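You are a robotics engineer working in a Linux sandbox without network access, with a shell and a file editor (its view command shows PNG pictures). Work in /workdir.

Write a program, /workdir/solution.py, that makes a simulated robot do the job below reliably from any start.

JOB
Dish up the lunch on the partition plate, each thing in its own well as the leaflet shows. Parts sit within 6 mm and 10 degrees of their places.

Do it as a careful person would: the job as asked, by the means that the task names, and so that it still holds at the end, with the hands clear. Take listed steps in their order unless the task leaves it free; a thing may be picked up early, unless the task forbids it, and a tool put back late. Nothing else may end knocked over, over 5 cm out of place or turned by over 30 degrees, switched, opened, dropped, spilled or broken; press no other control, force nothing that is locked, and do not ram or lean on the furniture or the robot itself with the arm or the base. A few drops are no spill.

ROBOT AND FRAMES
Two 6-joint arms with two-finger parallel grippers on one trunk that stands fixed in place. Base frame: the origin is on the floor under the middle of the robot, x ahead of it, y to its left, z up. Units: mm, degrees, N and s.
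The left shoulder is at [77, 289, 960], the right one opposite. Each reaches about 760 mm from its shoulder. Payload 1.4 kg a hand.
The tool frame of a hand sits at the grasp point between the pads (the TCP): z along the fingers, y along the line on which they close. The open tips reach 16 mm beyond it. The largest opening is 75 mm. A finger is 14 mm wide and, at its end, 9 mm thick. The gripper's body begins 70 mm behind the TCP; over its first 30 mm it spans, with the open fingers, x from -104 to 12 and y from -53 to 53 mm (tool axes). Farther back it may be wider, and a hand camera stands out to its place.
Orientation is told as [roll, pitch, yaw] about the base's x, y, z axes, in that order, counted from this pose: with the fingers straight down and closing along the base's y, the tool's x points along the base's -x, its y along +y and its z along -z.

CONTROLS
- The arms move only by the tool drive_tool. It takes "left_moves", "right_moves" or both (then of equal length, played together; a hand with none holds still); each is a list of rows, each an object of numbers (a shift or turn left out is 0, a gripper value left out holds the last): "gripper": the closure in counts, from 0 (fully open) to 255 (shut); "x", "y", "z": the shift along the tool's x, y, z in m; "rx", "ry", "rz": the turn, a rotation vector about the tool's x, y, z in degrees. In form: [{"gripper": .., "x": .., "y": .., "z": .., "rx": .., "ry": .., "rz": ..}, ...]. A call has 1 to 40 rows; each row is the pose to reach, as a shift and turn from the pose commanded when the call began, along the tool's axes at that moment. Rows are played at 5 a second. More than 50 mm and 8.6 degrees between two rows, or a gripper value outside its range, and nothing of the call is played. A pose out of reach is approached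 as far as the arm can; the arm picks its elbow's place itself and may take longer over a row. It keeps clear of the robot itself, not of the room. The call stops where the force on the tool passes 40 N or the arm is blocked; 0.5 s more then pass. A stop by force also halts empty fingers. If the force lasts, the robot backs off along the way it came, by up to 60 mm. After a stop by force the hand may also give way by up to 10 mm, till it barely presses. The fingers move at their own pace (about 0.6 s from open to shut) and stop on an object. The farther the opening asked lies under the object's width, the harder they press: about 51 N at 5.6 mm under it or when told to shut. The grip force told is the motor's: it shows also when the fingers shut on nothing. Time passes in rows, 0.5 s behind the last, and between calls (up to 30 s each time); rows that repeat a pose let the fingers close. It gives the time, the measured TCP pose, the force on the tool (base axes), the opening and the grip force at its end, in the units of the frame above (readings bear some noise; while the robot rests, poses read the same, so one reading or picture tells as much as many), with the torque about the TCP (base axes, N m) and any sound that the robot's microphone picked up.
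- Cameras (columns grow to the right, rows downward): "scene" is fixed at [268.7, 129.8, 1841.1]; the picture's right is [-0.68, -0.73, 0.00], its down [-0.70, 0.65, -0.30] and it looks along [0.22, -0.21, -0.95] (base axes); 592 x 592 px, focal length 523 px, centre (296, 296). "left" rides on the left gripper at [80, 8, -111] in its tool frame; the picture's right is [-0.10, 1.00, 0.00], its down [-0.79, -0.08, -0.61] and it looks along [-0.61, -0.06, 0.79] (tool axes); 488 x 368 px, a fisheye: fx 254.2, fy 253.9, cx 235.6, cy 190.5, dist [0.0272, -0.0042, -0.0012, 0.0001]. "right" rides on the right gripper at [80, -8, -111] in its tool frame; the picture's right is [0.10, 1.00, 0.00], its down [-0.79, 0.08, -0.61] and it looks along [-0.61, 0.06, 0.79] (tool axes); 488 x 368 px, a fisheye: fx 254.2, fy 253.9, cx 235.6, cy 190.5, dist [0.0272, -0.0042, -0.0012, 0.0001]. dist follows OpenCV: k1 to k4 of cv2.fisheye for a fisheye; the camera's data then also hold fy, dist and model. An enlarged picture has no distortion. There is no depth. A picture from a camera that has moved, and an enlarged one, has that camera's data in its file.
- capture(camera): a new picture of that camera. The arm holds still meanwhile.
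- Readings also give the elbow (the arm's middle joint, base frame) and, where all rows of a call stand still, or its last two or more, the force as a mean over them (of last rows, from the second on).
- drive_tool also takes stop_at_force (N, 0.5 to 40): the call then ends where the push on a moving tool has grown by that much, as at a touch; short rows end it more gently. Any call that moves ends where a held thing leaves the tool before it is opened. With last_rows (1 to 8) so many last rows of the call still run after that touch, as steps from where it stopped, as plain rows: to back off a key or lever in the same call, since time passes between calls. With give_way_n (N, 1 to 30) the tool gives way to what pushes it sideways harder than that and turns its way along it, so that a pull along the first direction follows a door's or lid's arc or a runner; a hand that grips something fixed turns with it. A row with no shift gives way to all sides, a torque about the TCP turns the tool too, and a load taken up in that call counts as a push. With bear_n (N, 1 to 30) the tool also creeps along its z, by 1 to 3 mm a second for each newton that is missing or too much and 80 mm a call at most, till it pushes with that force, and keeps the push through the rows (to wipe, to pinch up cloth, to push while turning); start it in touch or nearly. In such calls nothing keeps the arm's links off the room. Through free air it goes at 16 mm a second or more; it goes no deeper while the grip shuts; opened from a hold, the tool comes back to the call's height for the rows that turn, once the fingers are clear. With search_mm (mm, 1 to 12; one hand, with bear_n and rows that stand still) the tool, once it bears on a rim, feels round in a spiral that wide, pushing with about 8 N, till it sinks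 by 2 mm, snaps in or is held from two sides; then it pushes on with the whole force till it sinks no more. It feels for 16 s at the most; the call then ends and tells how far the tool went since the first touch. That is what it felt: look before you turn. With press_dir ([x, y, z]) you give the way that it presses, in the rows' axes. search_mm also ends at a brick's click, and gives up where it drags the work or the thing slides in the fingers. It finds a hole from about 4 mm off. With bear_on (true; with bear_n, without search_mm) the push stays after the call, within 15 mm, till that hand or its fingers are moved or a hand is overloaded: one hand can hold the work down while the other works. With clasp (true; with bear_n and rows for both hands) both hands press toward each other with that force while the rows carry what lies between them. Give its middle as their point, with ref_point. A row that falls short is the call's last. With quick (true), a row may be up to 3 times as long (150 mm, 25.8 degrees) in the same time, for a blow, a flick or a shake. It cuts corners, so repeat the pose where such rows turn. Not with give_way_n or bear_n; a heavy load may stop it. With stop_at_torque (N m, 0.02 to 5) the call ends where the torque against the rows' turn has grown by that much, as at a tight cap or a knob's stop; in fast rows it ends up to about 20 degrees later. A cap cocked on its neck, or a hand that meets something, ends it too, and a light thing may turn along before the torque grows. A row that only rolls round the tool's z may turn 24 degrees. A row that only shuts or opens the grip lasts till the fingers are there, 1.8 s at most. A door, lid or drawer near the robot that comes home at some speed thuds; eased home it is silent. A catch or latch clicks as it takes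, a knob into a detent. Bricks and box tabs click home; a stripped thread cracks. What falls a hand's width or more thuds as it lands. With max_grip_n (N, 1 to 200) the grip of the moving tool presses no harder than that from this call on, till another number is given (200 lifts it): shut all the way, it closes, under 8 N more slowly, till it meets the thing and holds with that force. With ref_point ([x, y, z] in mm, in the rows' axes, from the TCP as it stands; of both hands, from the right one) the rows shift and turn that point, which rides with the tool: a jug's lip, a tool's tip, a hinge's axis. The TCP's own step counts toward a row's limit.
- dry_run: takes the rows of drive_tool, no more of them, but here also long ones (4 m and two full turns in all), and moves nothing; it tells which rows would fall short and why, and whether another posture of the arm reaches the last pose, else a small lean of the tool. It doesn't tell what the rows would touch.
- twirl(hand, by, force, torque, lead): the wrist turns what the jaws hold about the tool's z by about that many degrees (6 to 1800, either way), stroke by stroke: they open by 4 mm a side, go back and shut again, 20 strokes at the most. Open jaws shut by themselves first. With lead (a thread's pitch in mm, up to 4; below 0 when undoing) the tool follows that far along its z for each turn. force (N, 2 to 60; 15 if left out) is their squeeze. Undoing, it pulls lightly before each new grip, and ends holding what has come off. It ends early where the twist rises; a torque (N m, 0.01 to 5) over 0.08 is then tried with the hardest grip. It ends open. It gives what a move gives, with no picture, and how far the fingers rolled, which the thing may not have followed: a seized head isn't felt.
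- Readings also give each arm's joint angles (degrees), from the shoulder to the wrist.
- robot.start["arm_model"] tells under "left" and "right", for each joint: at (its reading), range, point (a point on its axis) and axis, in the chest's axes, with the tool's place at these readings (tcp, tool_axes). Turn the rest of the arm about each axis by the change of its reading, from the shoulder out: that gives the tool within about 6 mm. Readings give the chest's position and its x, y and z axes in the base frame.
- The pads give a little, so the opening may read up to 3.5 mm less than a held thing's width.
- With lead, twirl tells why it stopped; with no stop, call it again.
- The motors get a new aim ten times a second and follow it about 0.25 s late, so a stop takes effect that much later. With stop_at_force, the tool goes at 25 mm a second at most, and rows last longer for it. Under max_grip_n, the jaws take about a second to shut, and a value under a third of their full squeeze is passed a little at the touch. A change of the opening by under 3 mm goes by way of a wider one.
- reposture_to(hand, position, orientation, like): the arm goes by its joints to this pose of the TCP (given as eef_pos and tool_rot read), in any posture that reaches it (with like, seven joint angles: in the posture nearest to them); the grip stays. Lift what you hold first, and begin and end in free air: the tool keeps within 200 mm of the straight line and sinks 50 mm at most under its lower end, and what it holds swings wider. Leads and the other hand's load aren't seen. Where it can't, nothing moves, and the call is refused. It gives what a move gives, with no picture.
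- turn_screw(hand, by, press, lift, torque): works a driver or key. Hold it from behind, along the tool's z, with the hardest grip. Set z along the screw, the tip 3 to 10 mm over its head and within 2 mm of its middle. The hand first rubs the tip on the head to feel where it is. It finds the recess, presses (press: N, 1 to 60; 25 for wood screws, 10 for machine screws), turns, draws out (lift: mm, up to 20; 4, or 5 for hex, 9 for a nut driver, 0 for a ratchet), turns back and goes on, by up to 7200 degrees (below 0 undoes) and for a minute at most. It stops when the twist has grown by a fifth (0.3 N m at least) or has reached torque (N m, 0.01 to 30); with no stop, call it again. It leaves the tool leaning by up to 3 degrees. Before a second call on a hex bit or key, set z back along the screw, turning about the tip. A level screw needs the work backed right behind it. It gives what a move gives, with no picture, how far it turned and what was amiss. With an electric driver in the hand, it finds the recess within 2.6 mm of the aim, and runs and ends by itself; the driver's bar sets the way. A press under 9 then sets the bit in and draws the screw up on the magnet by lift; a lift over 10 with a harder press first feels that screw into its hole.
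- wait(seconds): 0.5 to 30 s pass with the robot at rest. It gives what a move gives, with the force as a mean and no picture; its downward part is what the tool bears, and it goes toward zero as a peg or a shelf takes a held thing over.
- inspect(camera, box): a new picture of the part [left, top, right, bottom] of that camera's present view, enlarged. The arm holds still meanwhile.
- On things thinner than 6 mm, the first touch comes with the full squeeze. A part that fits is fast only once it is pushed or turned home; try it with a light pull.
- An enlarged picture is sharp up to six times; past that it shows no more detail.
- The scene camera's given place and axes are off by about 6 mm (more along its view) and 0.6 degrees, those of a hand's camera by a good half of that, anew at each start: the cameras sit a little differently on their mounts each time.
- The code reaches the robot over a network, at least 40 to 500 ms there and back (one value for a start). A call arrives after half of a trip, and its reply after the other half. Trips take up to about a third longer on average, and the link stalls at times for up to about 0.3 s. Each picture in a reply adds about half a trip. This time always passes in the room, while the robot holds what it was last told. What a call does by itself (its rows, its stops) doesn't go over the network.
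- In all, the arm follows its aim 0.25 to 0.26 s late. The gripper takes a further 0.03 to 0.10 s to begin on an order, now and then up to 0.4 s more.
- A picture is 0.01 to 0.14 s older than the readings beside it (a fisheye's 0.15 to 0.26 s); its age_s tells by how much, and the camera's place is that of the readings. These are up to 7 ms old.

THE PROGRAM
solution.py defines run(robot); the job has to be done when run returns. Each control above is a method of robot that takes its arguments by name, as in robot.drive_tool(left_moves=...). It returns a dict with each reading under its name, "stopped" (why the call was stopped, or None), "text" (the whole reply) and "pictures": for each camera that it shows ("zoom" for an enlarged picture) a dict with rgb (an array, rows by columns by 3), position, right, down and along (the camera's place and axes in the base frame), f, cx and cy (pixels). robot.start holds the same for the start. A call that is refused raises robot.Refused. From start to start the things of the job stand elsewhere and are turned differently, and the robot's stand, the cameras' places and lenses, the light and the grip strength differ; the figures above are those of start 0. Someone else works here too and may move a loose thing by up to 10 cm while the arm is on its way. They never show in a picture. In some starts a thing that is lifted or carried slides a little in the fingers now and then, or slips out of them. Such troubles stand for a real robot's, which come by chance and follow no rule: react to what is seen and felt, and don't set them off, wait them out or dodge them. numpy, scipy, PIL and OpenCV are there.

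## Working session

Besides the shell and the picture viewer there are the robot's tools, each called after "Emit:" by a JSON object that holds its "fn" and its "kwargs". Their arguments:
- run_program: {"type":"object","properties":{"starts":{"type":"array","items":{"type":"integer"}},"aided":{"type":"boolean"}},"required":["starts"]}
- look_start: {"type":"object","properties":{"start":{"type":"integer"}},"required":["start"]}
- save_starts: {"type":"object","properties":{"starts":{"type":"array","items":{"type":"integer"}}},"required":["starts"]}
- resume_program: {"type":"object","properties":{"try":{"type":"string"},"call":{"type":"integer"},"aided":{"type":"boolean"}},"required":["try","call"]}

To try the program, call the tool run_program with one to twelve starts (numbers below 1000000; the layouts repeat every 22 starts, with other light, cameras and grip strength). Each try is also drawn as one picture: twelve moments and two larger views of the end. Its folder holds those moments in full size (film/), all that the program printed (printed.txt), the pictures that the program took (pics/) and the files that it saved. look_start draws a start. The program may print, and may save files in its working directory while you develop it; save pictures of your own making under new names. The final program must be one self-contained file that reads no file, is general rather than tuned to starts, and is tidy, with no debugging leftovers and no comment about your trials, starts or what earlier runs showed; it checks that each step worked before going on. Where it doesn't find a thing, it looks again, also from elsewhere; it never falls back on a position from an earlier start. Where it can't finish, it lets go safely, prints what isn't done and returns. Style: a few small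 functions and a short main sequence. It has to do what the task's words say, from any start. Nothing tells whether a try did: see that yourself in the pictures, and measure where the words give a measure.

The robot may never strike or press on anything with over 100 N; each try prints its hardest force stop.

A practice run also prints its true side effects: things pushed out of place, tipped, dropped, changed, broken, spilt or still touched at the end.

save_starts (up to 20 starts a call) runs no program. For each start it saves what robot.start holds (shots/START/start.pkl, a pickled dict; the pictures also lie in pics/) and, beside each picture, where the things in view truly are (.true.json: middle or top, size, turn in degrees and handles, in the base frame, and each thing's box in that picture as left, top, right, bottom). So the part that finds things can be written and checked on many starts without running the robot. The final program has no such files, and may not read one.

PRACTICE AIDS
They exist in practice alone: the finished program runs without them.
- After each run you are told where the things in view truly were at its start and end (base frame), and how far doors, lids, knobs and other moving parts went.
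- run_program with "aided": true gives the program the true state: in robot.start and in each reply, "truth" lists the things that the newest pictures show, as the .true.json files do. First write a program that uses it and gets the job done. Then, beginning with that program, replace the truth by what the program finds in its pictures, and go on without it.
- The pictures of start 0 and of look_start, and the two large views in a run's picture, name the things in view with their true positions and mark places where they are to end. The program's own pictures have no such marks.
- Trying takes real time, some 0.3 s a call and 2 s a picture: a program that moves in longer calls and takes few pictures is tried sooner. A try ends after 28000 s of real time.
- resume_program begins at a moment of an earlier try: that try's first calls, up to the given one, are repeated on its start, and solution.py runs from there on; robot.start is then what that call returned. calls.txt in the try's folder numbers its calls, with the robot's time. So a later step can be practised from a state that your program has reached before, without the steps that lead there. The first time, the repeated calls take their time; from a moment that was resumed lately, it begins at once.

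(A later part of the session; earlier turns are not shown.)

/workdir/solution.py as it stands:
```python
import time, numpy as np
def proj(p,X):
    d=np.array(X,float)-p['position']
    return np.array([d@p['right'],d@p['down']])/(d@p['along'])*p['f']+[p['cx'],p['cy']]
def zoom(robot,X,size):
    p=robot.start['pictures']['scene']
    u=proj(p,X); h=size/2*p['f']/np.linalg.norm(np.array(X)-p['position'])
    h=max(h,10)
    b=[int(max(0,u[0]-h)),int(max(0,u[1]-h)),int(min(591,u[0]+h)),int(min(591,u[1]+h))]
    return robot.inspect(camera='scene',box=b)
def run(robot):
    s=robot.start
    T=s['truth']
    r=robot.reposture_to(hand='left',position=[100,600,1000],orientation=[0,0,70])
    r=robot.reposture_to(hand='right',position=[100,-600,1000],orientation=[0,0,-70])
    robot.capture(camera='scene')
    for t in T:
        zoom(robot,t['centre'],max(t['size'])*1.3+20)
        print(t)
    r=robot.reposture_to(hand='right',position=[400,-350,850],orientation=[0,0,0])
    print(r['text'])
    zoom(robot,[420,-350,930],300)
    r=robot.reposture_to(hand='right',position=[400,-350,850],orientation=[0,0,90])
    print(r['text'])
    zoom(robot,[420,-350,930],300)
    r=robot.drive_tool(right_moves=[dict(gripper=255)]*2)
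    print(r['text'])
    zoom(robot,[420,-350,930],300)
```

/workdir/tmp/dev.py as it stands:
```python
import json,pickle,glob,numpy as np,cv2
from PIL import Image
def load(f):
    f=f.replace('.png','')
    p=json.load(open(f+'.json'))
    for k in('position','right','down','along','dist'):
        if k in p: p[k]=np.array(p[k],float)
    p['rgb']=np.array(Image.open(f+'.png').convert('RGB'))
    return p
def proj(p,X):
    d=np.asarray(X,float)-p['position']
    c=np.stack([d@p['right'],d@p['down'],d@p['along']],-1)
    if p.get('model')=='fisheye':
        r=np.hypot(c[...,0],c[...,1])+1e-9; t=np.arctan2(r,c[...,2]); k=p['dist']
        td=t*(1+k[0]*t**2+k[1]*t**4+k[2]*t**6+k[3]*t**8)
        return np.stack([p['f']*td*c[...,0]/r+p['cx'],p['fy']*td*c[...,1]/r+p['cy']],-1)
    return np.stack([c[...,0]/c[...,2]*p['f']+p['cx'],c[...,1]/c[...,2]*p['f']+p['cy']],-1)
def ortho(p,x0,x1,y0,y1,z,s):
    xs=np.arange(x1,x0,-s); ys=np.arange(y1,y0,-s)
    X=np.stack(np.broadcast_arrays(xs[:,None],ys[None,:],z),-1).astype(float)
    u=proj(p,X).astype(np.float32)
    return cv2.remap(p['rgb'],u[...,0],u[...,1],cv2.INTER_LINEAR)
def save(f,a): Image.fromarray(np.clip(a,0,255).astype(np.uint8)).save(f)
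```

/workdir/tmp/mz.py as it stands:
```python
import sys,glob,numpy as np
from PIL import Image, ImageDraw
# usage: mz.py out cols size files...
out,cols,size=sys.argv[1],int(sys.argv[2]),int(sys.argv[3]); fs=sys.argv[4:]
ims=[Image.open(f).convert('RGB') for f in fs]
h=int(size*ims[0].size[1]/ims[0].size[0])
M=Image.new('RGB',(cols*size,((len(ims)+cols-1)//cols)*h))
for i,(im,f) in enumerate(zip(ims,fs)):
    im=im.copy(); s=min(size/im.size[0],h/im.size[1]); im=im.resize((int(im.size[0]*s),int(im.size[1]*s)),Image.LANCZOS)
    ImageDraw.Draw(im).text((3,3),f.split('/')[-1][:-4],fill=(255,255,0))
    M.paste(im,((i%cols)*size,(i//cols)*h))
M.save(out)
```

View /workdir/tmp/a.png

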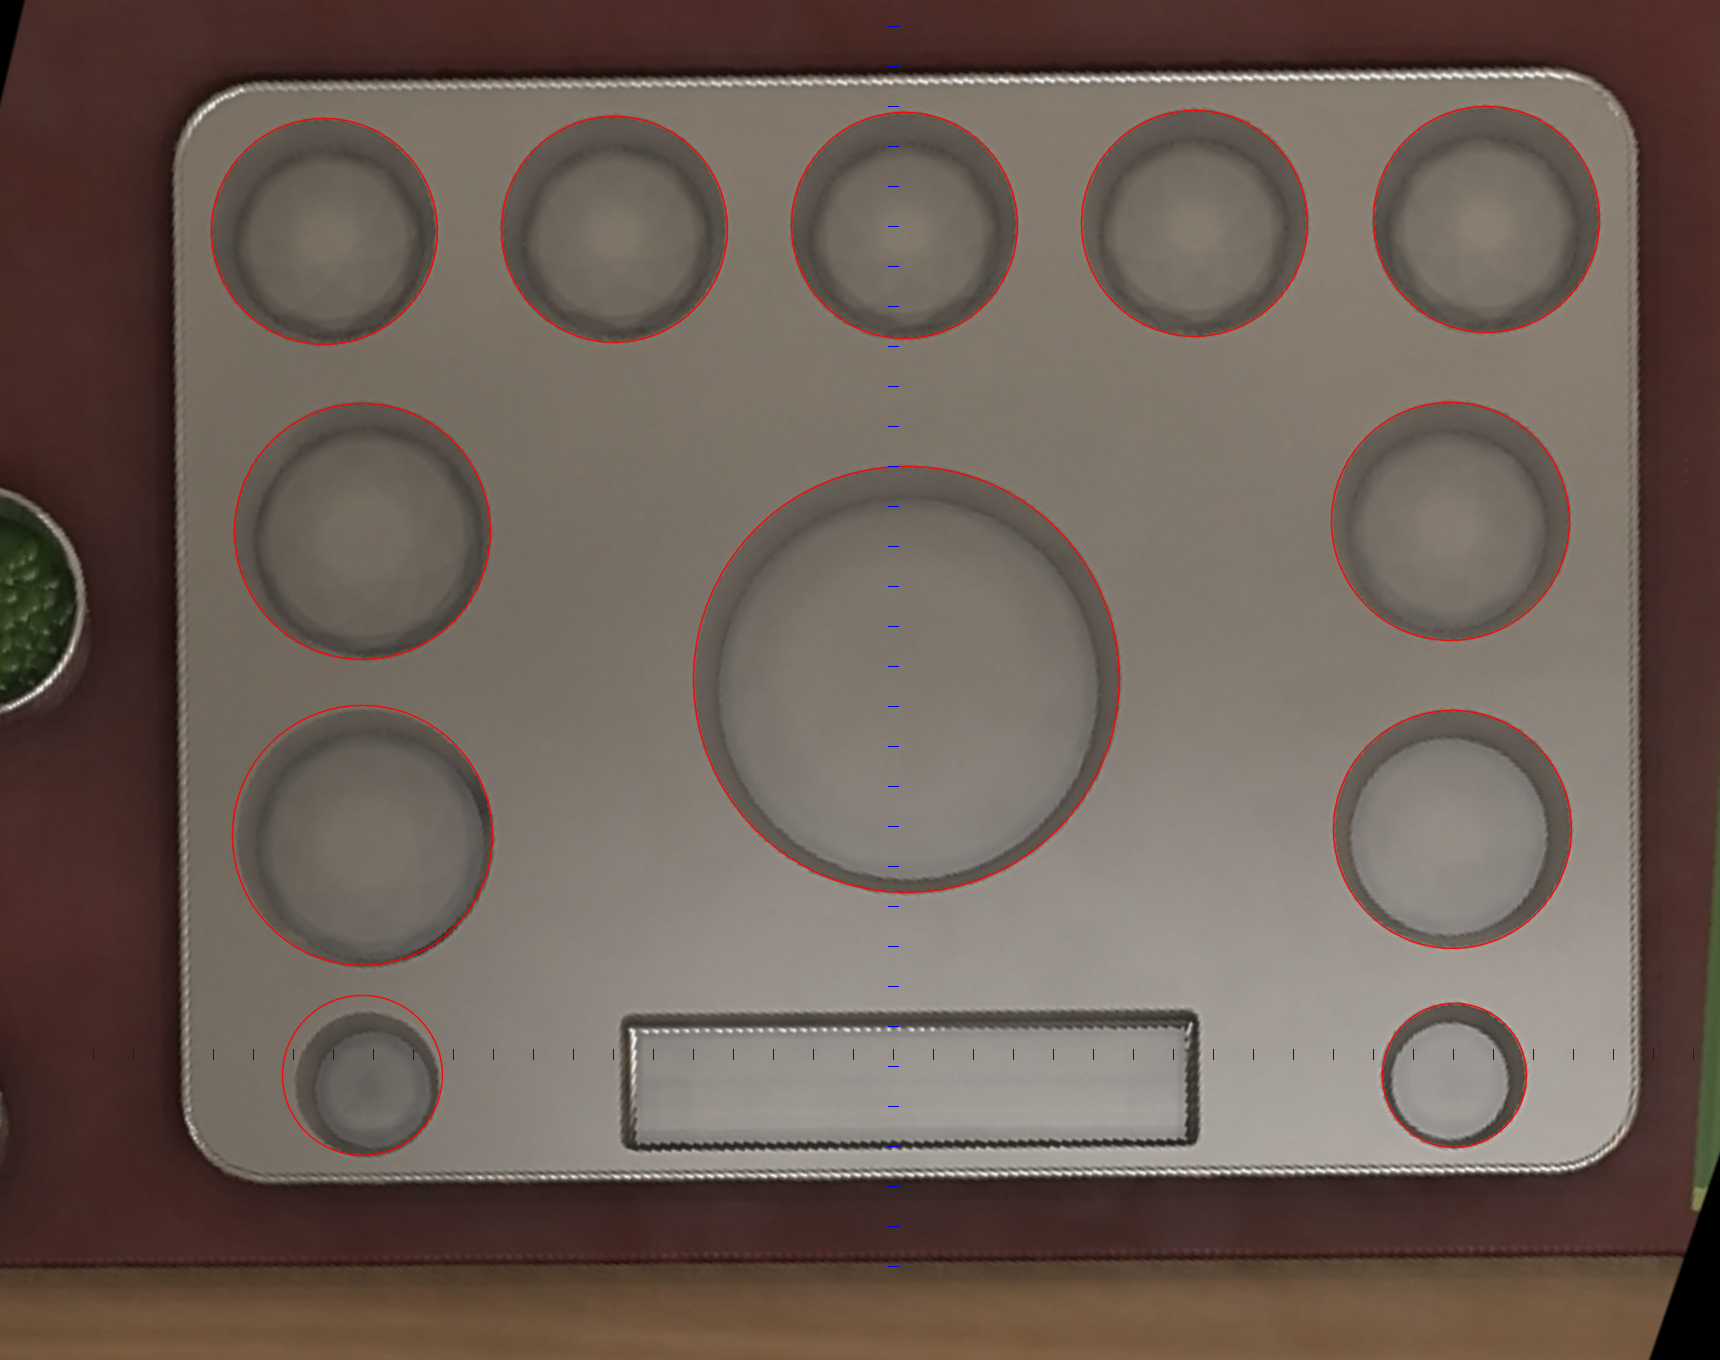

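```bash
cd /workdir; mkdir -p exp; cat > exp/core0.py <<'E'
import numpy as np, pickle
from scipy.spatial.transform import Rotation as Rot
DOWN=np.diag([-1.,1,-1])
def pose(p,rpy):
    T=np.eye(4); T[:3,:3]=Rot.from_euler('xyz',rpy,degrees=True).as_matrix()@DOWN; T[:3,3]=p; return T
def rpy(T): return Rot.from_matrix(T[:3,:3]@DOWN).as_euler('xyz',degrees=True)
BASE={'left':np.array([60,300,960.]),'right':np.array([60,-300,960.])}
def ik(hand,T):
    x,z=T[:3,0],T[:3,2]
    w=T[:3,3]-44*x-166.4*z-BASE[hand]
    az=np.arctan2(w[1],w[0]); rad=np.array([np.cos(az),np.sin(az),0]); side=np.array([-np.sin(az),np.cos(az),0])
    lean=np.arctan2(z@rad,-z[2]); j5=np.arcsin(z@side)
    r=np.hypot(w[0],w[1])-20-73.9*np.sin(lean); h=w[2]+73.9*np.cos(lean)
    d=np.hypot(r,h)
    if d>516: return None,d
    bend=np.pi-np.arccos((264**2+252.3**2-d*d)/(2*264*252.3))
    sh=np.arctan2(r,h)-np.arctan2(252.3*np.sin(bend),264+252.3*np.cos(bend))
    ax=rad*np.cos(lean)+np.array([0,0,np.sin(lean)])
    j6=np.arctan2(np.cross(ax,-x)@-z,ax@-x)
    return np.degrees([az,sh,bend+np.radians(13.76),np.pi-sh-bend-lean-np.radians(13.76),j5,j6]),d
class Arm:
    def __init__(s,robot,hand):
        s.robot,s.hand,s.r=robot,hand,robot.start
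    def T(s): return pose(s.r[s.hand+'_eef_pos'],s.r[s.hand+'_tool_rot'])
    def move(s,G,step=40,grip=None,hold=0,**kw):
        T=s.T(); a,b=rpy(T),rpy(G)
        n=int(max(np.linalg.norm(G[:3,3]-T[:3,3])/step,np.linalg.norm(b-a)/7))+1
        rows=[]
        for t in np.linspace(0,1,n+1)[1:]:
            D=np.linalg.inv(T)@pose(T[:3,3]*(1-t)+G[:3,3]*t,a*(1-t)+b*t)
            rows.append(dict(zip(['x','y','z','rx','ry','rz'],map(float,[*D[:3,3]/1000,*Rot.from_matrix(D[:3,:3]).as_rotvec(degrees=True)]))))
        rows+=[dict(rows[-1])]*hold
        if grip is not None: rows[0]['gripper']=grip
        s.r=s.robot.drive_tool(**{s.hand+'_moves':rows},**kw)
        return s.r
E
cat > exp/e1.py <<'E'
def run(robot):
    P=np.array([t for t in robot.start['truth'] if 'plate' in t['name']][0]['centre'])
    A={h:Arm(robot,h) for h in BASE}
    log=[]
    rng=np.random.default_rng(0)
    park={'left':pose([250,400,960],[0,0,0]),'right':pose([250,-400,960],[0,0,0])}
    for h in A: A[h].move(park[h])
    for h,a in A.items():
        a.r=robot.wait(seconds=0.5)
        k=0
        while k<24:
            G=pose(P+[rng.uniform(-100,90),rng.uniform(-130,130),rng.uniform(60,130)],[rng.uniform(-10,10)*(k%3==0),rng.uniform(-35,10),rng.uniform(-100,100)])
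            q,d=ik(h,G)
            if q is None or d>505 or abs(q[5])>100 or abs(q[3])>80 or abs(q[4])>60 or G[1,3]*(1 if h=='left' else -1)<-80: continue
            k+=1
            r=a.move(G)
            e1=a.T()[:3,3]-G[:3,3]
            r2=robot.wait(seconds=0.5); a.r=r2
            e2=a.T()[:3,3]-G[:3,3]
            p=robot.capture(camera=h)['pictures'][h]
            print(h,np.round(e1,1),np.round(e2,1),np.round(rpy(a.T())-rpy(G),1),np.round(q,1),r2[h+'_joint angles'],r2[h+'_contact_force'],r['stopped'])
            log.append(dict(hand=h,G=G,r={k:v for k,v in r2.items()},pic=p))
        a.move(park[h])
    pickle.dump(dict(log=log,truth=robot.start['truth'],start={k:v for k,v in robot.start.items()}),open('log.pkl','wb'))
    print('\n'*3000)
E
cat exp/core0.py exp/e1.py > solution.py
```

```text
(no output)
```

Emit:
{"fn": "run_program", "kwargs": {"starts": [16,8], "aided": true}}

```text
start 16: the program ran to its end; ended at 225 s after 150 calls; force stops 0; side effects: none; picture: runs/006_start16/film.png
truly, at the start (base frame, mm): partition plate middle [440.0, -30.0, 757.0], turned -90.0 degrees; dal cup middle [448.0, 345.0, 769.0], turned -79.0 degrees; rasam cup middle [273.0, 243.0, 766.0], turned -115.0 degrees; greens cup middle [395.0, 269.0, 769.0], turned -5.0 degrees; curd cup middle [375.0, 378.0, 769.0], turned -90.0 degrees; small tumbler middle [668.0, 61.0, 777.0], turned -178.0 degrees; rice bowl middle [667.0, 230.0, 767.0], turned -66.0 degrees; spice powder cup middle [479.0, -270.0, 763.0], turned -80.0 degrees; cashew cup middle [520.0, -419.0, 763.0], turned 159.0 degrees; vadai middle [297.0, -320.0, 759.0], turned -168.0 degrees; jaggery cake middle [333.0, -452.0, 758.0], turned 76.0 degrees; sesame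 ball middle [269.0, -207.0, 756.0], turned -176.0 degrees; vadai middle [413.0, -404.0, 759.0], turned -85.0 degrees; jaggery cake middle [398.0, -262.0, 758.0], turned 113.0 degrees; sesame ball middle [421.0, -482.0, 756.0], turned -19.0 degrees; blue-handled spoon middle [605.0, -340.0, 757.0], turned -90.0 degrees
truly, at the end (base frame, mm): partition plate middle [440.0, -30.0, 757.0], turned -90.0 degrees; dal cup middle [448.0, 345.0, 769.0], turned -79.0 degrees; rasam cup middle [273.0, 243.0, 766.0], turned -115.0 degrees; greens cup middle [395.0, 269.0, 769.0], turned -5.0 degrees; curd cup middle [375.0, 378.0, 769.0], turned -90.0 degrees; small tumbler middle [668.0, 61.0, 777.0], turned -178.0 degrees; rice bowl middle [667.0, 230.0, 767.0], turned -66.0 degrees; spice powder cup middle [479.0, -270.0, 763.0], turned -80.0 degrees; cashew cup middle [520.0, -419.0, 763.0], turned 159.0 degrees; vadai middle [297.0, -320.0, 759.0], turned -168.0 degrees; jaggery cake middle [333.0, -452.0, 758.0], turned 76.0 degrees; sesame ball middle [269.0, -207.0, 756.0], turned -176.0 degrees; vadai middle [413.0, -404.0, 759.0], turned -85.0 degrees; jaggery cake middle [398.0, -262.0, 758.0], turned 113.0 degrees; sesame ball middle [421.0, -482.0, 756.0], turned -19.0 degrees; blue-handled spoon middle [605.0, -340.0, 757.0], turned -90.0 degrees

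start 8: the program ran to its end; ended at 189 s after 150 calls; force stops 0; side effects: none; picture: runs/006_start8/film.png
truly, at the start (base frame, mm): partition plate middle [390.0, 20.0, 757.0], turned -90.0 degrees; dal cup middle [380.0, 390.0, 769.0], turned -90.0 degrees; rasam cup middle [238.0, 279.0, 769.0], turned -164.0 degrees; greens cup middle [388.0, 306.0, 769.0], turned 60.0 degrees; curd cup middle [284.0, 422.0, 769.0], turned 156.0 degrees; small tumbler middle [544.0, 250.0, 787.0], turned 163.0 degrees; rice bowl middle [558.0, 384.0, 771.0], turned -105.0 degrees; spice powder cup middle [485.0, -230.0, 763.0], turned -90.0 degrees; cashew cup middle [479.0, -427.0, 759.0], turned 23.0 degrees; vadai middle [320.0, -215.0, 759.0], turned -2.0 degrees; jaggery cake middle [249.0, -387.0, 758.0], turned 169.0 degrees; sesame ball middle [319.0, -303.0, 766.0], turned 24.0 degrees; vadai middle [464.0, -324.0, 759.0], turned -47.0 degrees; jaggery cake middle [345.0, -390.0, 758.0], turned 29.0 degrees; sesame ball middle [401.0, -242.0, 766.0], turned -99.0 degrees; blue-handled spoon middle [565.0, -253.0, 757.0], turned -81.0 degrees
truly, at the end (base frame, mm): partition plate middle [390.0, 20.0, 757.0], turned -90.0 degrees; dal cup middle [380.0, 390.0, 769.0], turned -90.0 degrees; rasam cup middle [238.0, 279.0, 769.0], turned -164.0 degrees; greens cup middle [388.0, 306.0, 769.0], turned 60.0 degrees; curd cup middle [284.0, 422.0, 769.0], turned 156.0 degrees; small tumbler middle [544.0, 250.0, 787.0], turned 163.0 degrees; rice bowl middle [558.0, 384.0, 771.0], turned -105.0 degrees; spice powder cup middle [485.0, -230.0, 763.0], turned -90.0 degrees; cashew cup middle [479.0, -427.0, 759.0], turned 23.0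 degrees; vadai middle [320.0, -215.0, 759.0], turned -2.0 degrees; jaggery cake middle [249.0, -387.0, 758.0], turned 169.0 degrees; sesame ball middle [319.0, -303.0, 766.0], turned 24.0 degrees; vadai middle [464.0, -324.0, 759.0], turned -47.0 degrees; jaggery cake middle [345.0, -390.0, 758.0], turned 29.0 degrees; sesame ball middle [401.0, -242.0, 766.0], turned -99.0 degrees; blue-handled spoon middle [565.0, -253.0, 757.0], turned -81.0 degrees
```

```bash
cd /workdir; ls runs/006_start16; grep . runs/006_start16/printed.txt | awk 'NR%3==0' | tr -s ' '; python3 tmp/mz.py tmp/a.png 4 450 $(ls runs/006_start16/pics/*left.png | sed -n 2,9p) $(ls runs/006_start8/pics/*right.png | sed -n 2,9p)
```

```text
calls.txt
film
film.png
log.pkl
pics
printed.txt
solution.py
left [ 0.1 -0.7 -0.4] [-0. -0.6 -0.8] [-0.1 -0. 0.2] [-31.7 40.5 71. 59.2 -0.6 -3.9] [31.7, 40.6, 0.0, 71.1, 59.0, 89.3, -3.6] [1.0, -1.5, 0.5] None
left [ 0.2 -0.1 0. ] [ 0.4 -0.1 0.1] [0.3 0.2 0.2] [-34.1 22.3 100.1 44.9 -4.4 -18.9] [34.2, 22.4, 0.0, 100.0, 45.0, 86.0, -18.6] [-0.9, -0.8, -0.7] None
left [0.5 0.1 0.9] [-0. 0.6 0.5] [0.1 0. 0.1] [-32.6 40.5 85.4 56.7 16.1 98.9] [32.6, 40.5, 0.0, 85.2, 56.9, 106.1, 99.0] [1.3, -0.5, -0.1] None
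left [-0.1 -0.1 3.1] [-0.1 -0.2 3.2] [-0.4 -0.1 0.3] [-51.8 36.9 95. 20.8 15.3 27.1] [51.8, 36.4, 0.0, 95.1, 20.9, 105.1, 27.2] [0.7, 0.6, -0.4] None
left [-1.1 0.3 1.2] [-1.1 0.2 1.3] [ 0.4 -0.1 -0.4] [-44.7 52.1 56.8 61.4 -13.6 -54.1] [44.8, 51.3, 0.0, 58.0, 60.7, 76.4, -54.3] [-1.3, 1.4, -0.4] None
left [-0.6 0. -0.1] [-1.3 0.4 -1.8] [ 0.2 0.2 -0.7] [-37.5 49.7 60.7 54.4 18.7 49.9] [37.5, 49.6, 0.0, 61.3, 54.1, 108.5, 49.3] [0.7, -1.7, 0.9] None
left [ 1.7 -1. 0.8] [ 1.6 -1.1 0.9] [ 0. -0.1 -0.1] [-30.3 57.2 50.3 58.5 -28.7 -62.5] [30.3, 57.9, 0.0, 48.8, 59.2, 61.2, -62.5] [-1.5, 0.9, -0.4] None
left [-0.8 0.4 -0.9] [-0.6 -0.1 -0.5] [-0.1 -0.1 0.2] [-36.8 59. 41.1 65.8 -1.4 -5.7] [36.8, 58.5, 0.0, 42.1, 65.1, 88.5, -5.4] [-0.3, 1.0, -1.2] None
right [-0.7 0.5 0. ] [-0.6 0.4 0.2] [-0.2 0.3 0.5] [ 33.7 41.7 73.7 58.6 -18.8 -72.1] [33.7, 41.9, 0.0, 73.4, 59.0, 108.6, 71.8] [-0.3, -0.6, 0.2] None
right [-0.7 -1.4 -1.9] [-0.9 -1.6 -1.9] [ 0.5 0.3 -0.3] [49.2 42.5 82.1 59.4 -3.7 42.8] [49.1, 42.8, 0.0, 82.1, 59.6, 93.5, -42.6] [0.6, -0.9, -0.8] None
right [ 0.1 0. -0.1] [ 0.1 -0.6 -0.2] [-0.4 0.1 -0.1] [ 21.9 22.2 108.1 45.7 -6.2 -56.8] [21.9, 22.5, 0.0, 107.7, 46.2, 96.3, 57.0] [0.4, 1.3, -0.6] None
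right [1.1 0.8 1.6] [1.5 0.9 1.9] [0.3 0.3 0.5] [ 22.3 57.3 48.2 74.6 -2.5 -92.8] [22.3, 57.4, 0.0, 47.6, 74.7, 92.2, 92.2] [-0.2, -0.7, -0.9] None
right [-0.1 -0.3 1.1] [ 0. -0.1 1.3] [ 0.1 0.7 -0.2] [ 40.8 41.1 82.1 54.3 -24.8 -83.8] [40.5, 40.9, 0.0, 82.0, 54.4, 114.2, 83.7] [-0.9, -0.2, -0.3] None
right [ 1.4 -0.2 -1.6] [ 1.6 -0.1 -1.4] [-0. -0.1 0.4] [ 46.6 41.2 84.8 48.6 -15.2 -70.2] [46.5, 41.4, 0.0, 84.7, 48.2, 105.2, 69.6] [-0.5, -0.3, -0.5] None
right [0.4 1.9 1.2] [0.7 2.1 1.4] [ 0.3 -0.1 0.3] [ 40. 47.8 70.8 61.7 -29.7 -90.6] [40.1, 47.8, 0.0, 70.4, 61.6, 119.8, 90.2] [-0.9, -0.9, 0.0] None
right [-2.6 -0.2 -0.3] [-2.6 -0.1 -0.3] [ 0.1 0.2 -0.5] [ 22.6 40.1 75.9 44. -21.7 -45.6] [22.7, 39.7, 0.0, 76.7, 43.9, 111.8, 46.2] [0.9, 0.9, 0.1] None
```

View /workdir/tmp/a.png

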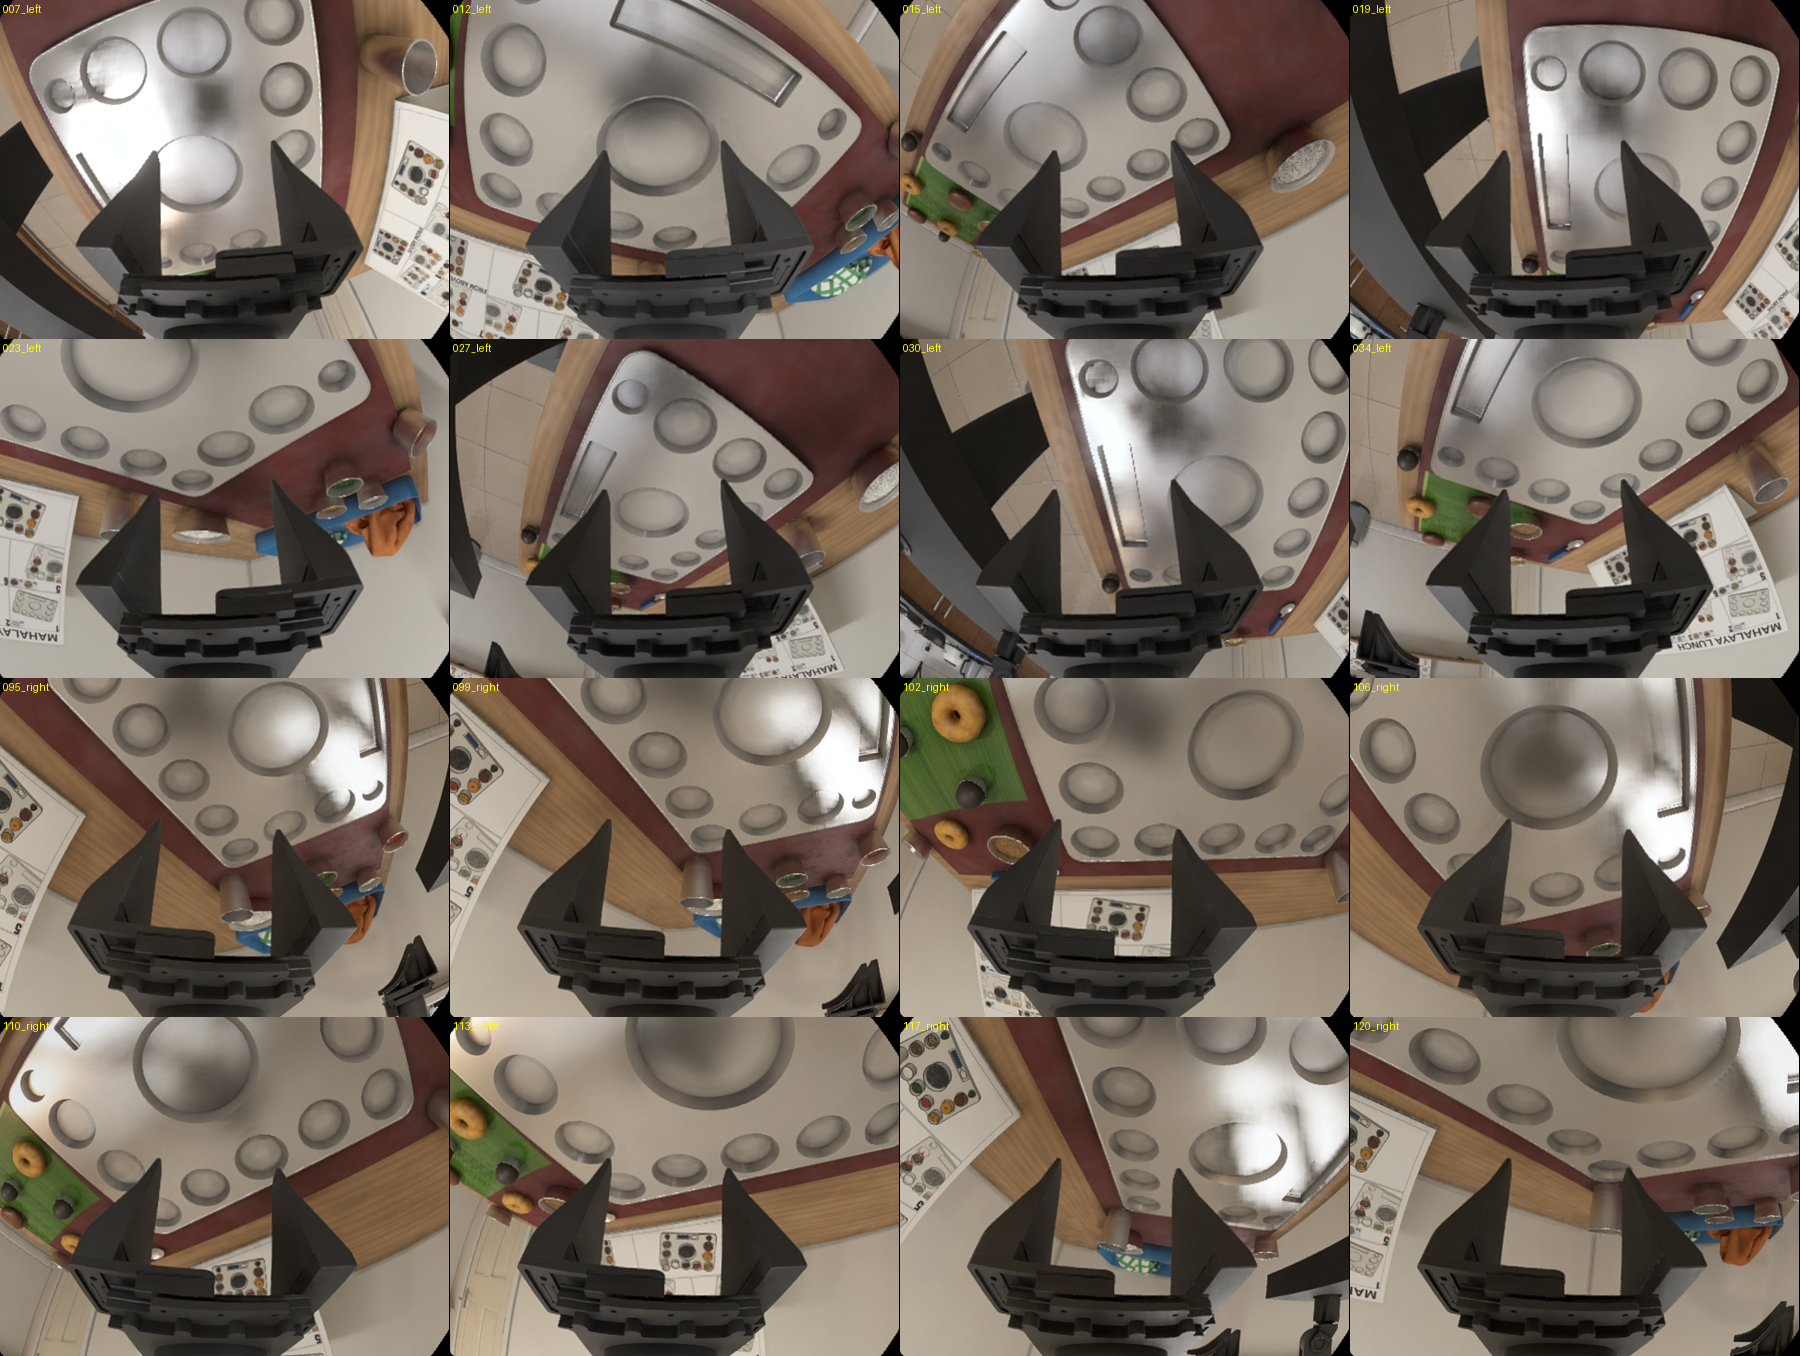

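```bash
cd /workdir; cat > tmp/fitp.py <<'E'
import sys; sys.path.insert(0,'tmp'); sys.path.insert(0,'exp')
from dev import *
from core0 import *
from scipy.ndimage import map_coordinates,gaussian_filter
from scipy.optimize import least_squares
W=np.array([(99.5,144,28),(99.5,72,28),(99.5,0,28),(99.5,-72,28),(99.5,-144,28),(25,135,31.8),(-50,135,31.8),(25,-135,29.5),(-50,-135,29.5),(-112,135,18),(-112,-135,18),(-12.5,0,52.7)])
def model(W=W):
    P=[];N=[];I=[]
    for i,(x,y,r) in enumerate(W):
        a=np.linspace(0,2*np.pi,int(r*1.0),endpoint=False); n=np.stack([np.cos(a),np.sin(a),0*a],1)
        P.append([x,y,0]+r*n);N.append(n);I+=[i]*len(a)
    for k,(ax,sg) in enumerate([(0,1),(0,-1),(1,1),(1,-1)]):
        h=[135,180]; t=np.arange(-h[1-ax]+25,h[1-ax]-24,8.); p=np.zeros((len(t),3)); p[:,ax]=sg*h[ax]; p[:,1-ax]=t
        n=np.zeros_like(p); n[:,ax]=-sg; P.append(p);N.append(n);I+=[12+k]*len(t)
    return np.vstack(P),np.vstack(N),np.array(I)
MP,MN,MI=model()
def camT(p):
    T=np.eye(4); R=np.stack([p['right'],p['down'],p['along']],1); T[:3,:3]=Rot.from_matrix(R).as_matrix(); T[:3,3]=p['position']; return T
def pr(p,C):
    q=dict(p,position=np.zeros(3),right=np.eye(3)[0],down=np.eye(3)[1],along=np.eye(3)[2]); return proj(q,C)
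def ex(v):
    T=np.eye(4); T[:3,:3]=Rot.from_rotvec(v[3:],degrees=True).as_matrix(); T[:3,3]=v[:3]; return T
def app(T,P): return P@T[:3,:3].T+T[:3,3]
def fit(p,X,mask):
    g=gaussian_filter(np.log(p['rgb'].astype(float)[...,1:].mean(2)+15),0.8)
    S=lambda u:map_coordinates(g,[u[...,1]-.5,u[...,0]-.5],order=1,mode='nearest')
    M=lambda u:map_coordinates(mask,[u[...,1],u[...,0]],order=0)>0
    piv=np.eye(4); piv[2,3]=137
    def geo(X):
        u=pr(p,app(X,MP)); t=pr(p,app(X,MP+np.cross([0,0,1],MN)*.1))-u; n=np.stack([t[:,1],-t[:,0]],1); n/=np.linalg.norm(n,axis=1)[:,None]
        n*=np.sign(((pr(p,app(X,MP+MN*.1))-u)*n).sum(1))[:,None]
        return u,n,M(u)&(app(X,MP)[:,2]>20)
    def score(X):
        u,n,ok=geo(X); d=S(u+1.2*n)-S(u-1.2*n); return np.clip(d[ok],-.02,.06).sum()/.06,ok.sum()
    def icp(X,ranges):
        for R in ranges:
            u,n,ok=geo(X); k=np.arange(-R,R+.1,.5)
            v=S(u[:,None]+k[None,:,None]*n[:,None]); d=np.gradient(v,axis=1)*2
            w=np.clip(d,0,None)**.5*np.exp(-.5*(k/R*1.2)**2); i=np.clip(w.argmax(1),1,len(k)-2); j=np.arange(len(i))
            den=d[j,i-1]-2*d[j,i]+d[j,i+1]; off=k[i]+.5*np.clip(.5*(d[j,i-1]-d[j,i+1])/np.where(den<-1e-9,den,-1),-1,1)
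            ok&=d[j,i]>.008
            tgt=u+off[:,None]*n
            f=lambda v:((pr(p,app(piv@ex(v)@np.linalg.inv(piv)@X,MP[ok]))-tgt[ok])*n[ok]).sum(1)
            s=least_squares(f,np.zeros(6),loss='cauchy',f_scale=max(R/6,.4),max_nfev=8); X=piv@ex(s.x)@np.linalg.inv(piv)@X
        return X,(ok,tgt,n,f(s.x))
    best=None; rng=np.random.default_rng(0)
    for t in range(8):
        X1,o=icp(piv@ex(rng.normal(size=6)*[5,5,5,2,2,2]*(t>0))@np.linalg.inv(piv)@X,[16,12,8,5,3,2,2])
        sc,n=score(X1)
        if best is None or sc>best[0]: best=(sc,n,X1,o)
        if best[0]/best[1]>.75: break
    return best
if __name__=='__main__':
  for run in sys.argv[1:]:
    D=pickle.load(open(run+'/log.pkl','rb')); pl=[t for t in D['truth'] if 'plate' in t['name']][0]
    PT=ex(np.r_[pl['centre'][:2],764,0,0,pl['yaw']+90]); ims=[]
    for h in BASE:
        L=[e for e in D['log'] if e['hand']==h]
        mx=np.percentile([e['pic']['rgb'].max(2) for e in L],60,axis=0)
        mask=cv2.erode((mx>85).astype(np.uint8),np.ones((7,7)),borderValue=0); mask[290:,100:400]=0
        for e in L:
            p=e['pic']; C=camT(p); sc,n,X,o=fit(p,np.linalg.inv(C)@PT,mask)
            Ct=PT@np.linalg.inv(X); T=pose(e['r'][h+'_eef_pos'],e['r'][h+'_tool_rot']); Tt=Ct@np.linalg.inv(C)@T
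            e['X']=X;e['q']=sc/n;e['n']=n;e['obs']=o;e['Tt']=Tt;e['T']=T
            print(h[0],'%.2f %d rms %.2f'%(sc/n,n,np.median(abs(o[3]))),'dp',np.round(Tt[:3,3]-T[:3,3],1),'drot',np.round(Rot.from_matrix(Tt[:3,:3]@T[:3,:3].T).as_rotvec(degrees=True),1),'tool',np.round(Rot.from_matrix(T[:3,:3].T@Tt[:3,:3]).as_rotvec(degrees=True),1),np.round(e['r'][h+'_joint angles']).astype(int))
    pickle.dump(D,open('tmp/fit_'+run.split('/')[-1]+'.pkl','wb'))
E
time python3 tmp/fitp.py runs/006_start16 runs/006_start8 | tr -s ' ' > tmp/o.txt; awk 'NR%2==0' tmp/o.txt
```

```text
l 0.95 306 rms 0.40 dp [ 0.9 12.4 1.2] drot [1.4 1.2 1.3] tool [-2. 0.4 -1.1] [43 59 0 53 67 95 72]
l 0.99 318 rms 0.44 dp [3. 9.2 2.7] drot [1.1 1.6 1.4] tool [ 1.7 1. -1.4] [ 44 42 0 74 71 90 -44]
l 0.99 383 rms 0.34 dp [ 0.1 11. 1.3] drot [0.5 2.1 1. ] tool [ 1.1 1.7 -1.3] [ 34 22 0 100 45 86 -19]
l 0.97 356 rms 0.33 dp [ 0.3 14.8 -1.6] drot [1. 2. 1.] tool [ 0.5 2.1 -1.3] [45 39 0 74 44 88 -6]
l 0.95 375 rms 0.45 dp [ 1.2 10.9 1. ] drot [1.3 0.6 1. ] tool [-1.7 -0.4 -0.4] [ 55 53 0 63 70 112 98]
l 0.94 379 rms 0.35 dp [-0.3 14.4 -2.7] drot [0.9 1.8 0.5] tool [-0.4 2.1 -0.3] [ 52 36 0 95 21 105 27]
l 0.88 290 rms 0.37 dp [-2.7 9.5 1.7] drot [0.3 2.2 0.9] tool [ 0.7 2. -1.1] [29 42 0 84 37 89 -6]
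l 0.98 386 rms 0.34 dp [-3.4 10. -0.9] drot [0.4 2.1 0.7] tool [ 0.1 2.1 -1. ] [33 28 0 93 32 92 10]
l 0.98 306 rms 0.39 dp [-2.7 11.1 -0.3] drot [0.5 1.5 0.9] tool [-1.1 1.3 -0.5] [ 38 50 0 61 54 108 49]
l 0.99 322 rms 0.33 dp [ 1.1 14.6 -1.4] drot [1.3 1.9 1. ] tool [ 0.3 2.2 -1.2] [51 43 0 71 47 90 -1]
l 0.99 395 rms 0.40 dp [-0.1 13.3 -2.4] drot [0.5 2.1 0.6] tool [ 0.2 2.1 -0.7] [ 42 21 0 111 19 101 11]
l 0.97 342 rms 0.30 dp [-0.7 13. 0.9] drot [0.8 2.1 1.2] tool [ 0.5 2. -1.4] [37 58 0 42 65 88 -5]
r 0.94 358 rms 0.41 dp [-0.1 4.4 -4.8] drot [-0.3 -0.7 0.5] tool [ 0.6 -0.4 -0.6] [40 49 0 62 62 91 4]
r 0.95 249 rms 0.43 dp [-4.3 -0. -5.3] drot [ 0.1 -0.7 0.3] tool [ 0.6 0. -0.4] [ 40 52 0 55 65 83 -56]
r 0.92 203 rms 0.33 dp [-2.6 0.6 -6.1] drot [ 0.4 -0.3 0.4] tool [ 0.3 -0.4 -0.4] [ 49 43 0 82 60 94 -43]
r 0.97 327 rms 0.40 dp [ 3.1 2.2 -4.2] drot [-0.6 -0.5 0.4] tool [ 0.5 -0.3 -0.6] [ 44 45 0 70 45 100 28]
r 0.97 340 rms 0.45 dp [ 5.1 -1.3 -3.4] drot [-0.6 -0.6 0.5] tool [ 0. -0.8 -0.6] [26 52 0 50 72 86 75]
r 0.94 270 rms 0.48 dp [ 4.3 -1.8 -3.5] drot [-0.4 -0.4 0.7] tool [-0.3 -0.5 -0.7] [22 57 0 48 75 92 92]
r 0.97 362 rms 0.47 dp [ 5.4 -0.9 -4.6] drot [-0.4 -0.6 0.5] tool [-0.1 -0.7 -0.5] [23 35 0 86 60 87 69]
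r 0.98 363 rms 0.45 dp [ 4.6 3.7 -5.6] drot [-0.1 -0.9 0.6] tool [ 0. -0.9 -0.6] [32 36 0 80 68 87 40]
r 0.98 365 rms 0.47 dp [ 5.7 0.5 -4.8] drot [-0.8 -0.4 0.6] tool [ 0.4 -0.7 -0.8] [ 46 41 0 85 48 105 70]
r 0.99 338 rms 0.40 dp [ 1.9 2. -3.8] drot [-0.6 -0.5 0.4] tool [ 0.5 -0.1 -0.7] [49 28 0 98 26 98 15]
r 0.94 311 rms 0.46 dp [ 4.5 -2.3 -3.2] drot [-0.5 -0.6 0.6] tool [-0.3 -0.7 -0.6] [25 58 0 42 78 89 88]
r 1.00 165 rms 0.49 dp [ 6.7 1.1 -3.4] drot [-0.1 1.3 0.8] tool [ 0.2 1.1 -1. ] [ 23 40 0 77 44 112 46]
l 0.98 321 rms 0.38 dp [ 4.3 -2.8 -1.3] drot [-0.4 -1.9 1.5] tool [ 1.2 -1.4 -1.6] [42 40 0 87 51 94 71]
l 0.98 286 rms 0.37 dp [ 0.9 -4.8 -0.2] drot [-0.5 -1.7 1.7] tool [-1. -1.5 -1.7] [42 51 0 65 53 96 4]
l 0.98 348 rms 0.36 dp [ 2.8 -4.2 1.7] drot [-1.1 -1.9 1.3] tool [ 1.1 -1.3 -2. ] [ 46 43 0 76 52 113 69]
l 0.98 223 rms 0.32 dp [-1.5 -4.1 0.5] drot [-0. -1.4 1.7] tool [-2. -0.1 -1. ] [ 49 39 0 83 39 74 -38]
l 0.99 276 rms 0.39 dp [ 4.3 -3.3 0.2] drot [-1.2 -2.6 1.1] tool [ 1.9 -0.6 -2.4] [ 42 35 0 86 68 120 92]
l 0.99 336 rms 0.30 dp [-1.9 -4.7 -1.2] drot [-0.4 -1.9 1.5] tool [-2.1 -0.2 -1.4] [ 47 21 0 108 50 88 -49]
l 0.93 315 rms 0.39 dp [ 3.1 -3.4 -1.5] drot [-0. -1.9 1.3] tool [ 0.9 -1.7 -1.3] [30 58 0 52 71 89 55]
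l 0.91 390 rms 0.30 dp [ 3.9 -4.8 -0. ] drot [-1.4 -2.1 1.2] tool [ 1.8 -0.6 -2.1] [ 57 37 0 92 58 112 99]
l 0.95 296 rms 0.39 dp [ 2.5 -2.2 -1.3] drot [ 0.2 -2. 1.2] tool [ 1.5 -1.5 -1. ] [19 49 0 63 70 84 68]
l 0.97 282 rms 0.34 dp [ 0.5 -4. 0.3] drot [ 0.1 -1.8 1.6] tool [-1.7 -0.7 -1.5] [ 33 64 0 38 74 88 -27]
l 0.90 384 rms 0.31 dp [ 1.4 -4.7 2.9] drot [-1.3 -1.2 1.6] tool [-0.1 -1.4 -1.9] [ 55 26 0 113 17 111 31]
l 0.99 373 rms 0.36 dp [ 4. -2.5 -2. ] drot [-0.1 -2. 1.3] tool [ 0.8 -1.8 -1.3] [ 25 20 0 106 56 89 46]
r 0.94 284 rms 0.33 dp [ 1.2 -1.6 0.9] drot [-1.4 -2.7 2.3] tool [ 1.9 -0.4 -3.3] [ 37 48 0 61 50 84 -15]
r 0.97 255 rms 0.27 dp [ 4.1 -1. -1.4] drot [-0.6 -2.6 2.8] tool [ 2.4 -0.2 -3. ] [ 46 60 0 50 69 81 -19]
r 0.99 285 rms 0.37 dp [-2.6 -0.9 1.2] drot [-2. -1.3 2.7] tool [-0. -2.2 -2.8] [ 39 44 0 78 53 108 72]
r 0.94 276 rms 0.33 dp [-0.7 -2.4 1. ] drot [-2. -2.8 2. ] tool [ 1.6 -0.7 -3.6] [41 38 0 93 15 89 -2]
r 0.99 384 rms 0.32 dp [-2.6 -0.1 -0. ] drot [-2. -1.5 2.7] tool [-0.8 -2.2 -2.9] [ 50 22 0 105 50 111 100]
r 0.92 382 rms 0.39 dp [2.9 0. 1.4] drot [-0.7 -2.6 2.6] tool [ 1.2 0.6 -3.4] [ 26 32 0 94 41 68 -59]
r 0.96 370 rms 0.39 dp [-1.2 -1.2 1.1] drot [-1.4 -2.3 2.8] tool [ 1.2 -2.1 -3. ] [36 34 0 83 54 94 28]
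r 0.96 349 rms 0.34 dp [ 1.7 -1.3 -0.7] drot [-1.3 -2.3 2.6] tool [ 2. -1.3 -2.8] [49 51 0 60 64 94 14]
r 0.96 254 rms 0.28 dp [ 3.9 0.5 -0.2] drot [-0.5 -2.4 2.7] tool [ 1.8 0.8 -3. ] [ 48 55 0 51 68 83 -49]
r 0.97 291 rms 0.31 dp [ 3. -0.7 -0.2] drot [-0.8 -2.8 2.5] tool [ 1.6 0.6 -3.5] [ 41 38 0 77 47 74 -44]
r 0.99 343 rms 0.30 dp [-3.2 -0.2 0.4] drot [-1.7 -2.2 2.8] tool [-0.4 -2.5 -3.1] [34 47 0 61 67 87 83]
r 0.99 380 rms 0.38 dp [-1.9 -1.1 -1.5] drot [-1.8 -1.9 2.8] tool [ 0.3 -2.4 -3. ] [ 54 48 0 63 64 104 71]
real	0m22.084s
user	0m20.513s
sys	0m1.556s
```

```bash
cd /workdir; cat > tmp/cal.py <<'E'
from fitp import *
np.set_printoptions(suppress=True,linewidth=200,precision=2)
def axes(hand,T):
    q,d=ik(hand,T); az,sh,el,_,_,_=np.radians(q)
    rad=np.array([np.cos(az),np.sin(az),0]); side=np.array([-np.sin(az),np.cos(az),0]); up=np.array([0,0,1.])
    z=T[:3,2]; w=T[:3,3]-44*T[:3,0]-166.4*z; lean=np.arctan2(z@rad,-z[2])
    s=BASE[hand]+20*rad; e=s+264*(rad*np.sin(sh)+up*np.cos(sh)); j4=w-73.9*(rad*np.sin(lean)-up*np.cos(lean))
    return [(BASE[hand],up),(s,side),(e,side),(j4,side),(w,rad*np.cos(lean)+up*np.sin(lean)),(w,z)]
def jac(hand,T):
    return np.array([np.r_[np.cross(a,T[:3,3]-p)*np.pi/180,a] for p,a in axes(hand,T)]).T
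for f in sys.argv[1:]:
  D=pickle.load(open(f,'rb'))
  for h in BASE:
    L=[e for e in D['log'] if e['hand']==h and e['q']>.85 and e['n']>200]
    for name in ['joints+mount','+grav','+back']:
        A=[];b=[]
        prev=None
        for e in L:
            T,Tt=e['T'],e['Tt']; J=jac(h,T); R=T[:3,:3]
            M=np.zeros((6,6)); M[:3,:3]=R; M[3:,3:]=R
            c=R@np.array([80,0,-111]); M[:3,3:]=np.cross(R.T,-c).T*np.pi/180
            cols=[J,M]
            ax=axes(h,T)
            if name!='joints+mount':
                ms=[(0,None),(1.5,(ax[1][0]+ax[2][0])/2),(1.,(ax[2][0]+ax[3][0])/2),(.5,ax[3][0]),(.4,ax[4][0]),(.7,T[:3,3]-44*R[:,0]-90*R[:,2])]
                tau=np.array([sum(m*np.cross(p-ax[i][0],[0,0,-9.81e-3])@ax[i][1] for m,p in ms[max(i,1):]) for i in range(6)])
                e['tau']=tau
                cols.append((J*tau)[:,1:5])
            if name=='+back':
                i=[k for k,x in enumerate(D['log']) if x is e][0]; pe=D['log'][i-1]
                dq=np.sign(ik(h,T)[0]-ik(h,pe['T'])[0]) if pe['hand']==h else np.zeros(6)
                dq[3]*=-1;dq[5]*=-1
                cols.append(J*dq)
            A.append(np.hstack(cols)); b.append(np.r_[Tt[:3,3]-T[:3,3],Rot.from_matrix(Tt[:3,:3]@R.T).as_rotvec(degrees=True)])
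        A=np.array(A);b=np.array(b); w=np.array([1,1,1,4,4,4.])
        n=A.shape[2]; pr_=np.r_[[3]*6,[4]*3,[.4]*3,[1]*(n-12)]
        x=np.linalg.lstsq(np.vstack([(A*w[:,None]).reshape(-1,n),np.diag(.7/pr_)]),np.r_[(b*w).ravel(),np.zeros(n)],rcond=None)[0]
        r=b-A@x
        print(f[-12:-4],h,name,len(L),'rms',r.std(0),'\n    ',x)
E
python3 tmp/cal.py tmp/fit_006*.pkl
```

```text
_start16 left joints+mount 24 rms [1.11 1.35 0.75 0.23 0.24 0.16] 
     [ 1.07  0.73 -0.41  1.62 -0.09 -0.12  0.3   2.05 -5.24  0.59  0.   -0.05]
_start16 left +grav 24 rms [0.82 1.35 0.66 0.24 0.16 0.15] 
     [ 1.04  0.48 -1.39  2.06 -0.08 -0.15  0.66  2.25 -2.26  0.59 -0.15 -0.05  0.01  0.12  0.89  0.83]
_start16 left +back 24 rms [0.89 1.15 0.63 0.23 0.17 0.15] 
     [ 1.04  0.88 -2.    1.9  -0.1  -0.14  0.34  2.18 -2.71  0.57 -0.12 -0.05 -0.03  0.26  0.88  0.48 -0.06  0.03 -0.03 -0.04 -0.06  0.  ]
_start16 right joints+mount 23 rms [0.88 0.91 0.93 0.19 0.19 0.14] 
     [-0.11  0.04  0.43 -0.48 -0.31 -0.61 -1.75  4.36  3.25  0.02 -0.34 -0.11]
_start16 right +grav 23 rms [0.71 0.85 0.95 0.18 0.16 0.14] 
     [-0.11 -0.01 -1.09 -0.35 -0.28 -0.61 -1.75  4.33  4.51  0.07 -0.4  -0.1  -0.01  0.28  0.44  0.45]
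_start16 right +back 23 rms [0.69 0.79 0.94 0.18 0.13 0.14] 
     [-0.1  -0.24 -1.17 -0.36 -0.26 -0.6  -1.84  4.36  4.53  0.08 -0.41 -0.1   0.01  0.3   0.36  0.29 -0.04 -0.04 -0.02  0.05 -0.03 -0.01]
6_start8 left joints+mount 24 rms [0.97 1.19 0.94 0.25 0.16 0.14] 
     [-0.63 -1.01  1.57 -2.22  1.07 -1.97 -1.86 -0.54  0.29 -0.06  0.22 -0.02]
6_start8 left +grav 24 rms [0.75 1.07 0.62 0.19 0.18 0.14] 
     [-0.65 -2.16  1.3  -1.8   1.07 -1.98 -1.7  -0.56  3.35 -0.09  0.13 -0.02  0.08  0.01  0.83  1.11]
6_start8 left +back 24 rms [0.65 1.08 0.59 0.19 0.17 0.13] 
     [-0.65 -1.97  1.33 -1.86  1.07 -1.98 -1.7  -0.53  3.03 -0.09  0.12 -0.02  0.07  0.01  0.89  1.16 -0.05  0.04  0.01 -0.02 -0.02 -0.06]
6_start8 right joints+mount 23 rms [0.82 0.94 1.04 0.23 0.14 0.2 ] 
     [ 0.85 -0.17  0.53 -0.95 -1.84 -2.33  2.07 -1.16 -1.56  0.16 -0.43 -0.02]
6_start8 right +grav 23 rms [0.8  0.8  0.93 0.2  0.14 0.2 ] 
     [ 0.84 -0.88 -0.01 -0.88 -1.79 -2.34  2.26 -1.19 -0.02  0.24 -0.43 -0.02  0.05  0.1   0.53 -0.09]
6_start8 right +back 23 rms [0.53 0.64 0.93 0.2  0.14 0.19] 
     [ 0.87 -0.81  0.   -0.92 -1.81 -2.33  2.14 -1.13 -0.37  0.22 -0.46 -0.02  0.04  0.1   0.46 -0.08 -0.1  -0.02 -0.02  0.01 -0.06 -0.02]
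```

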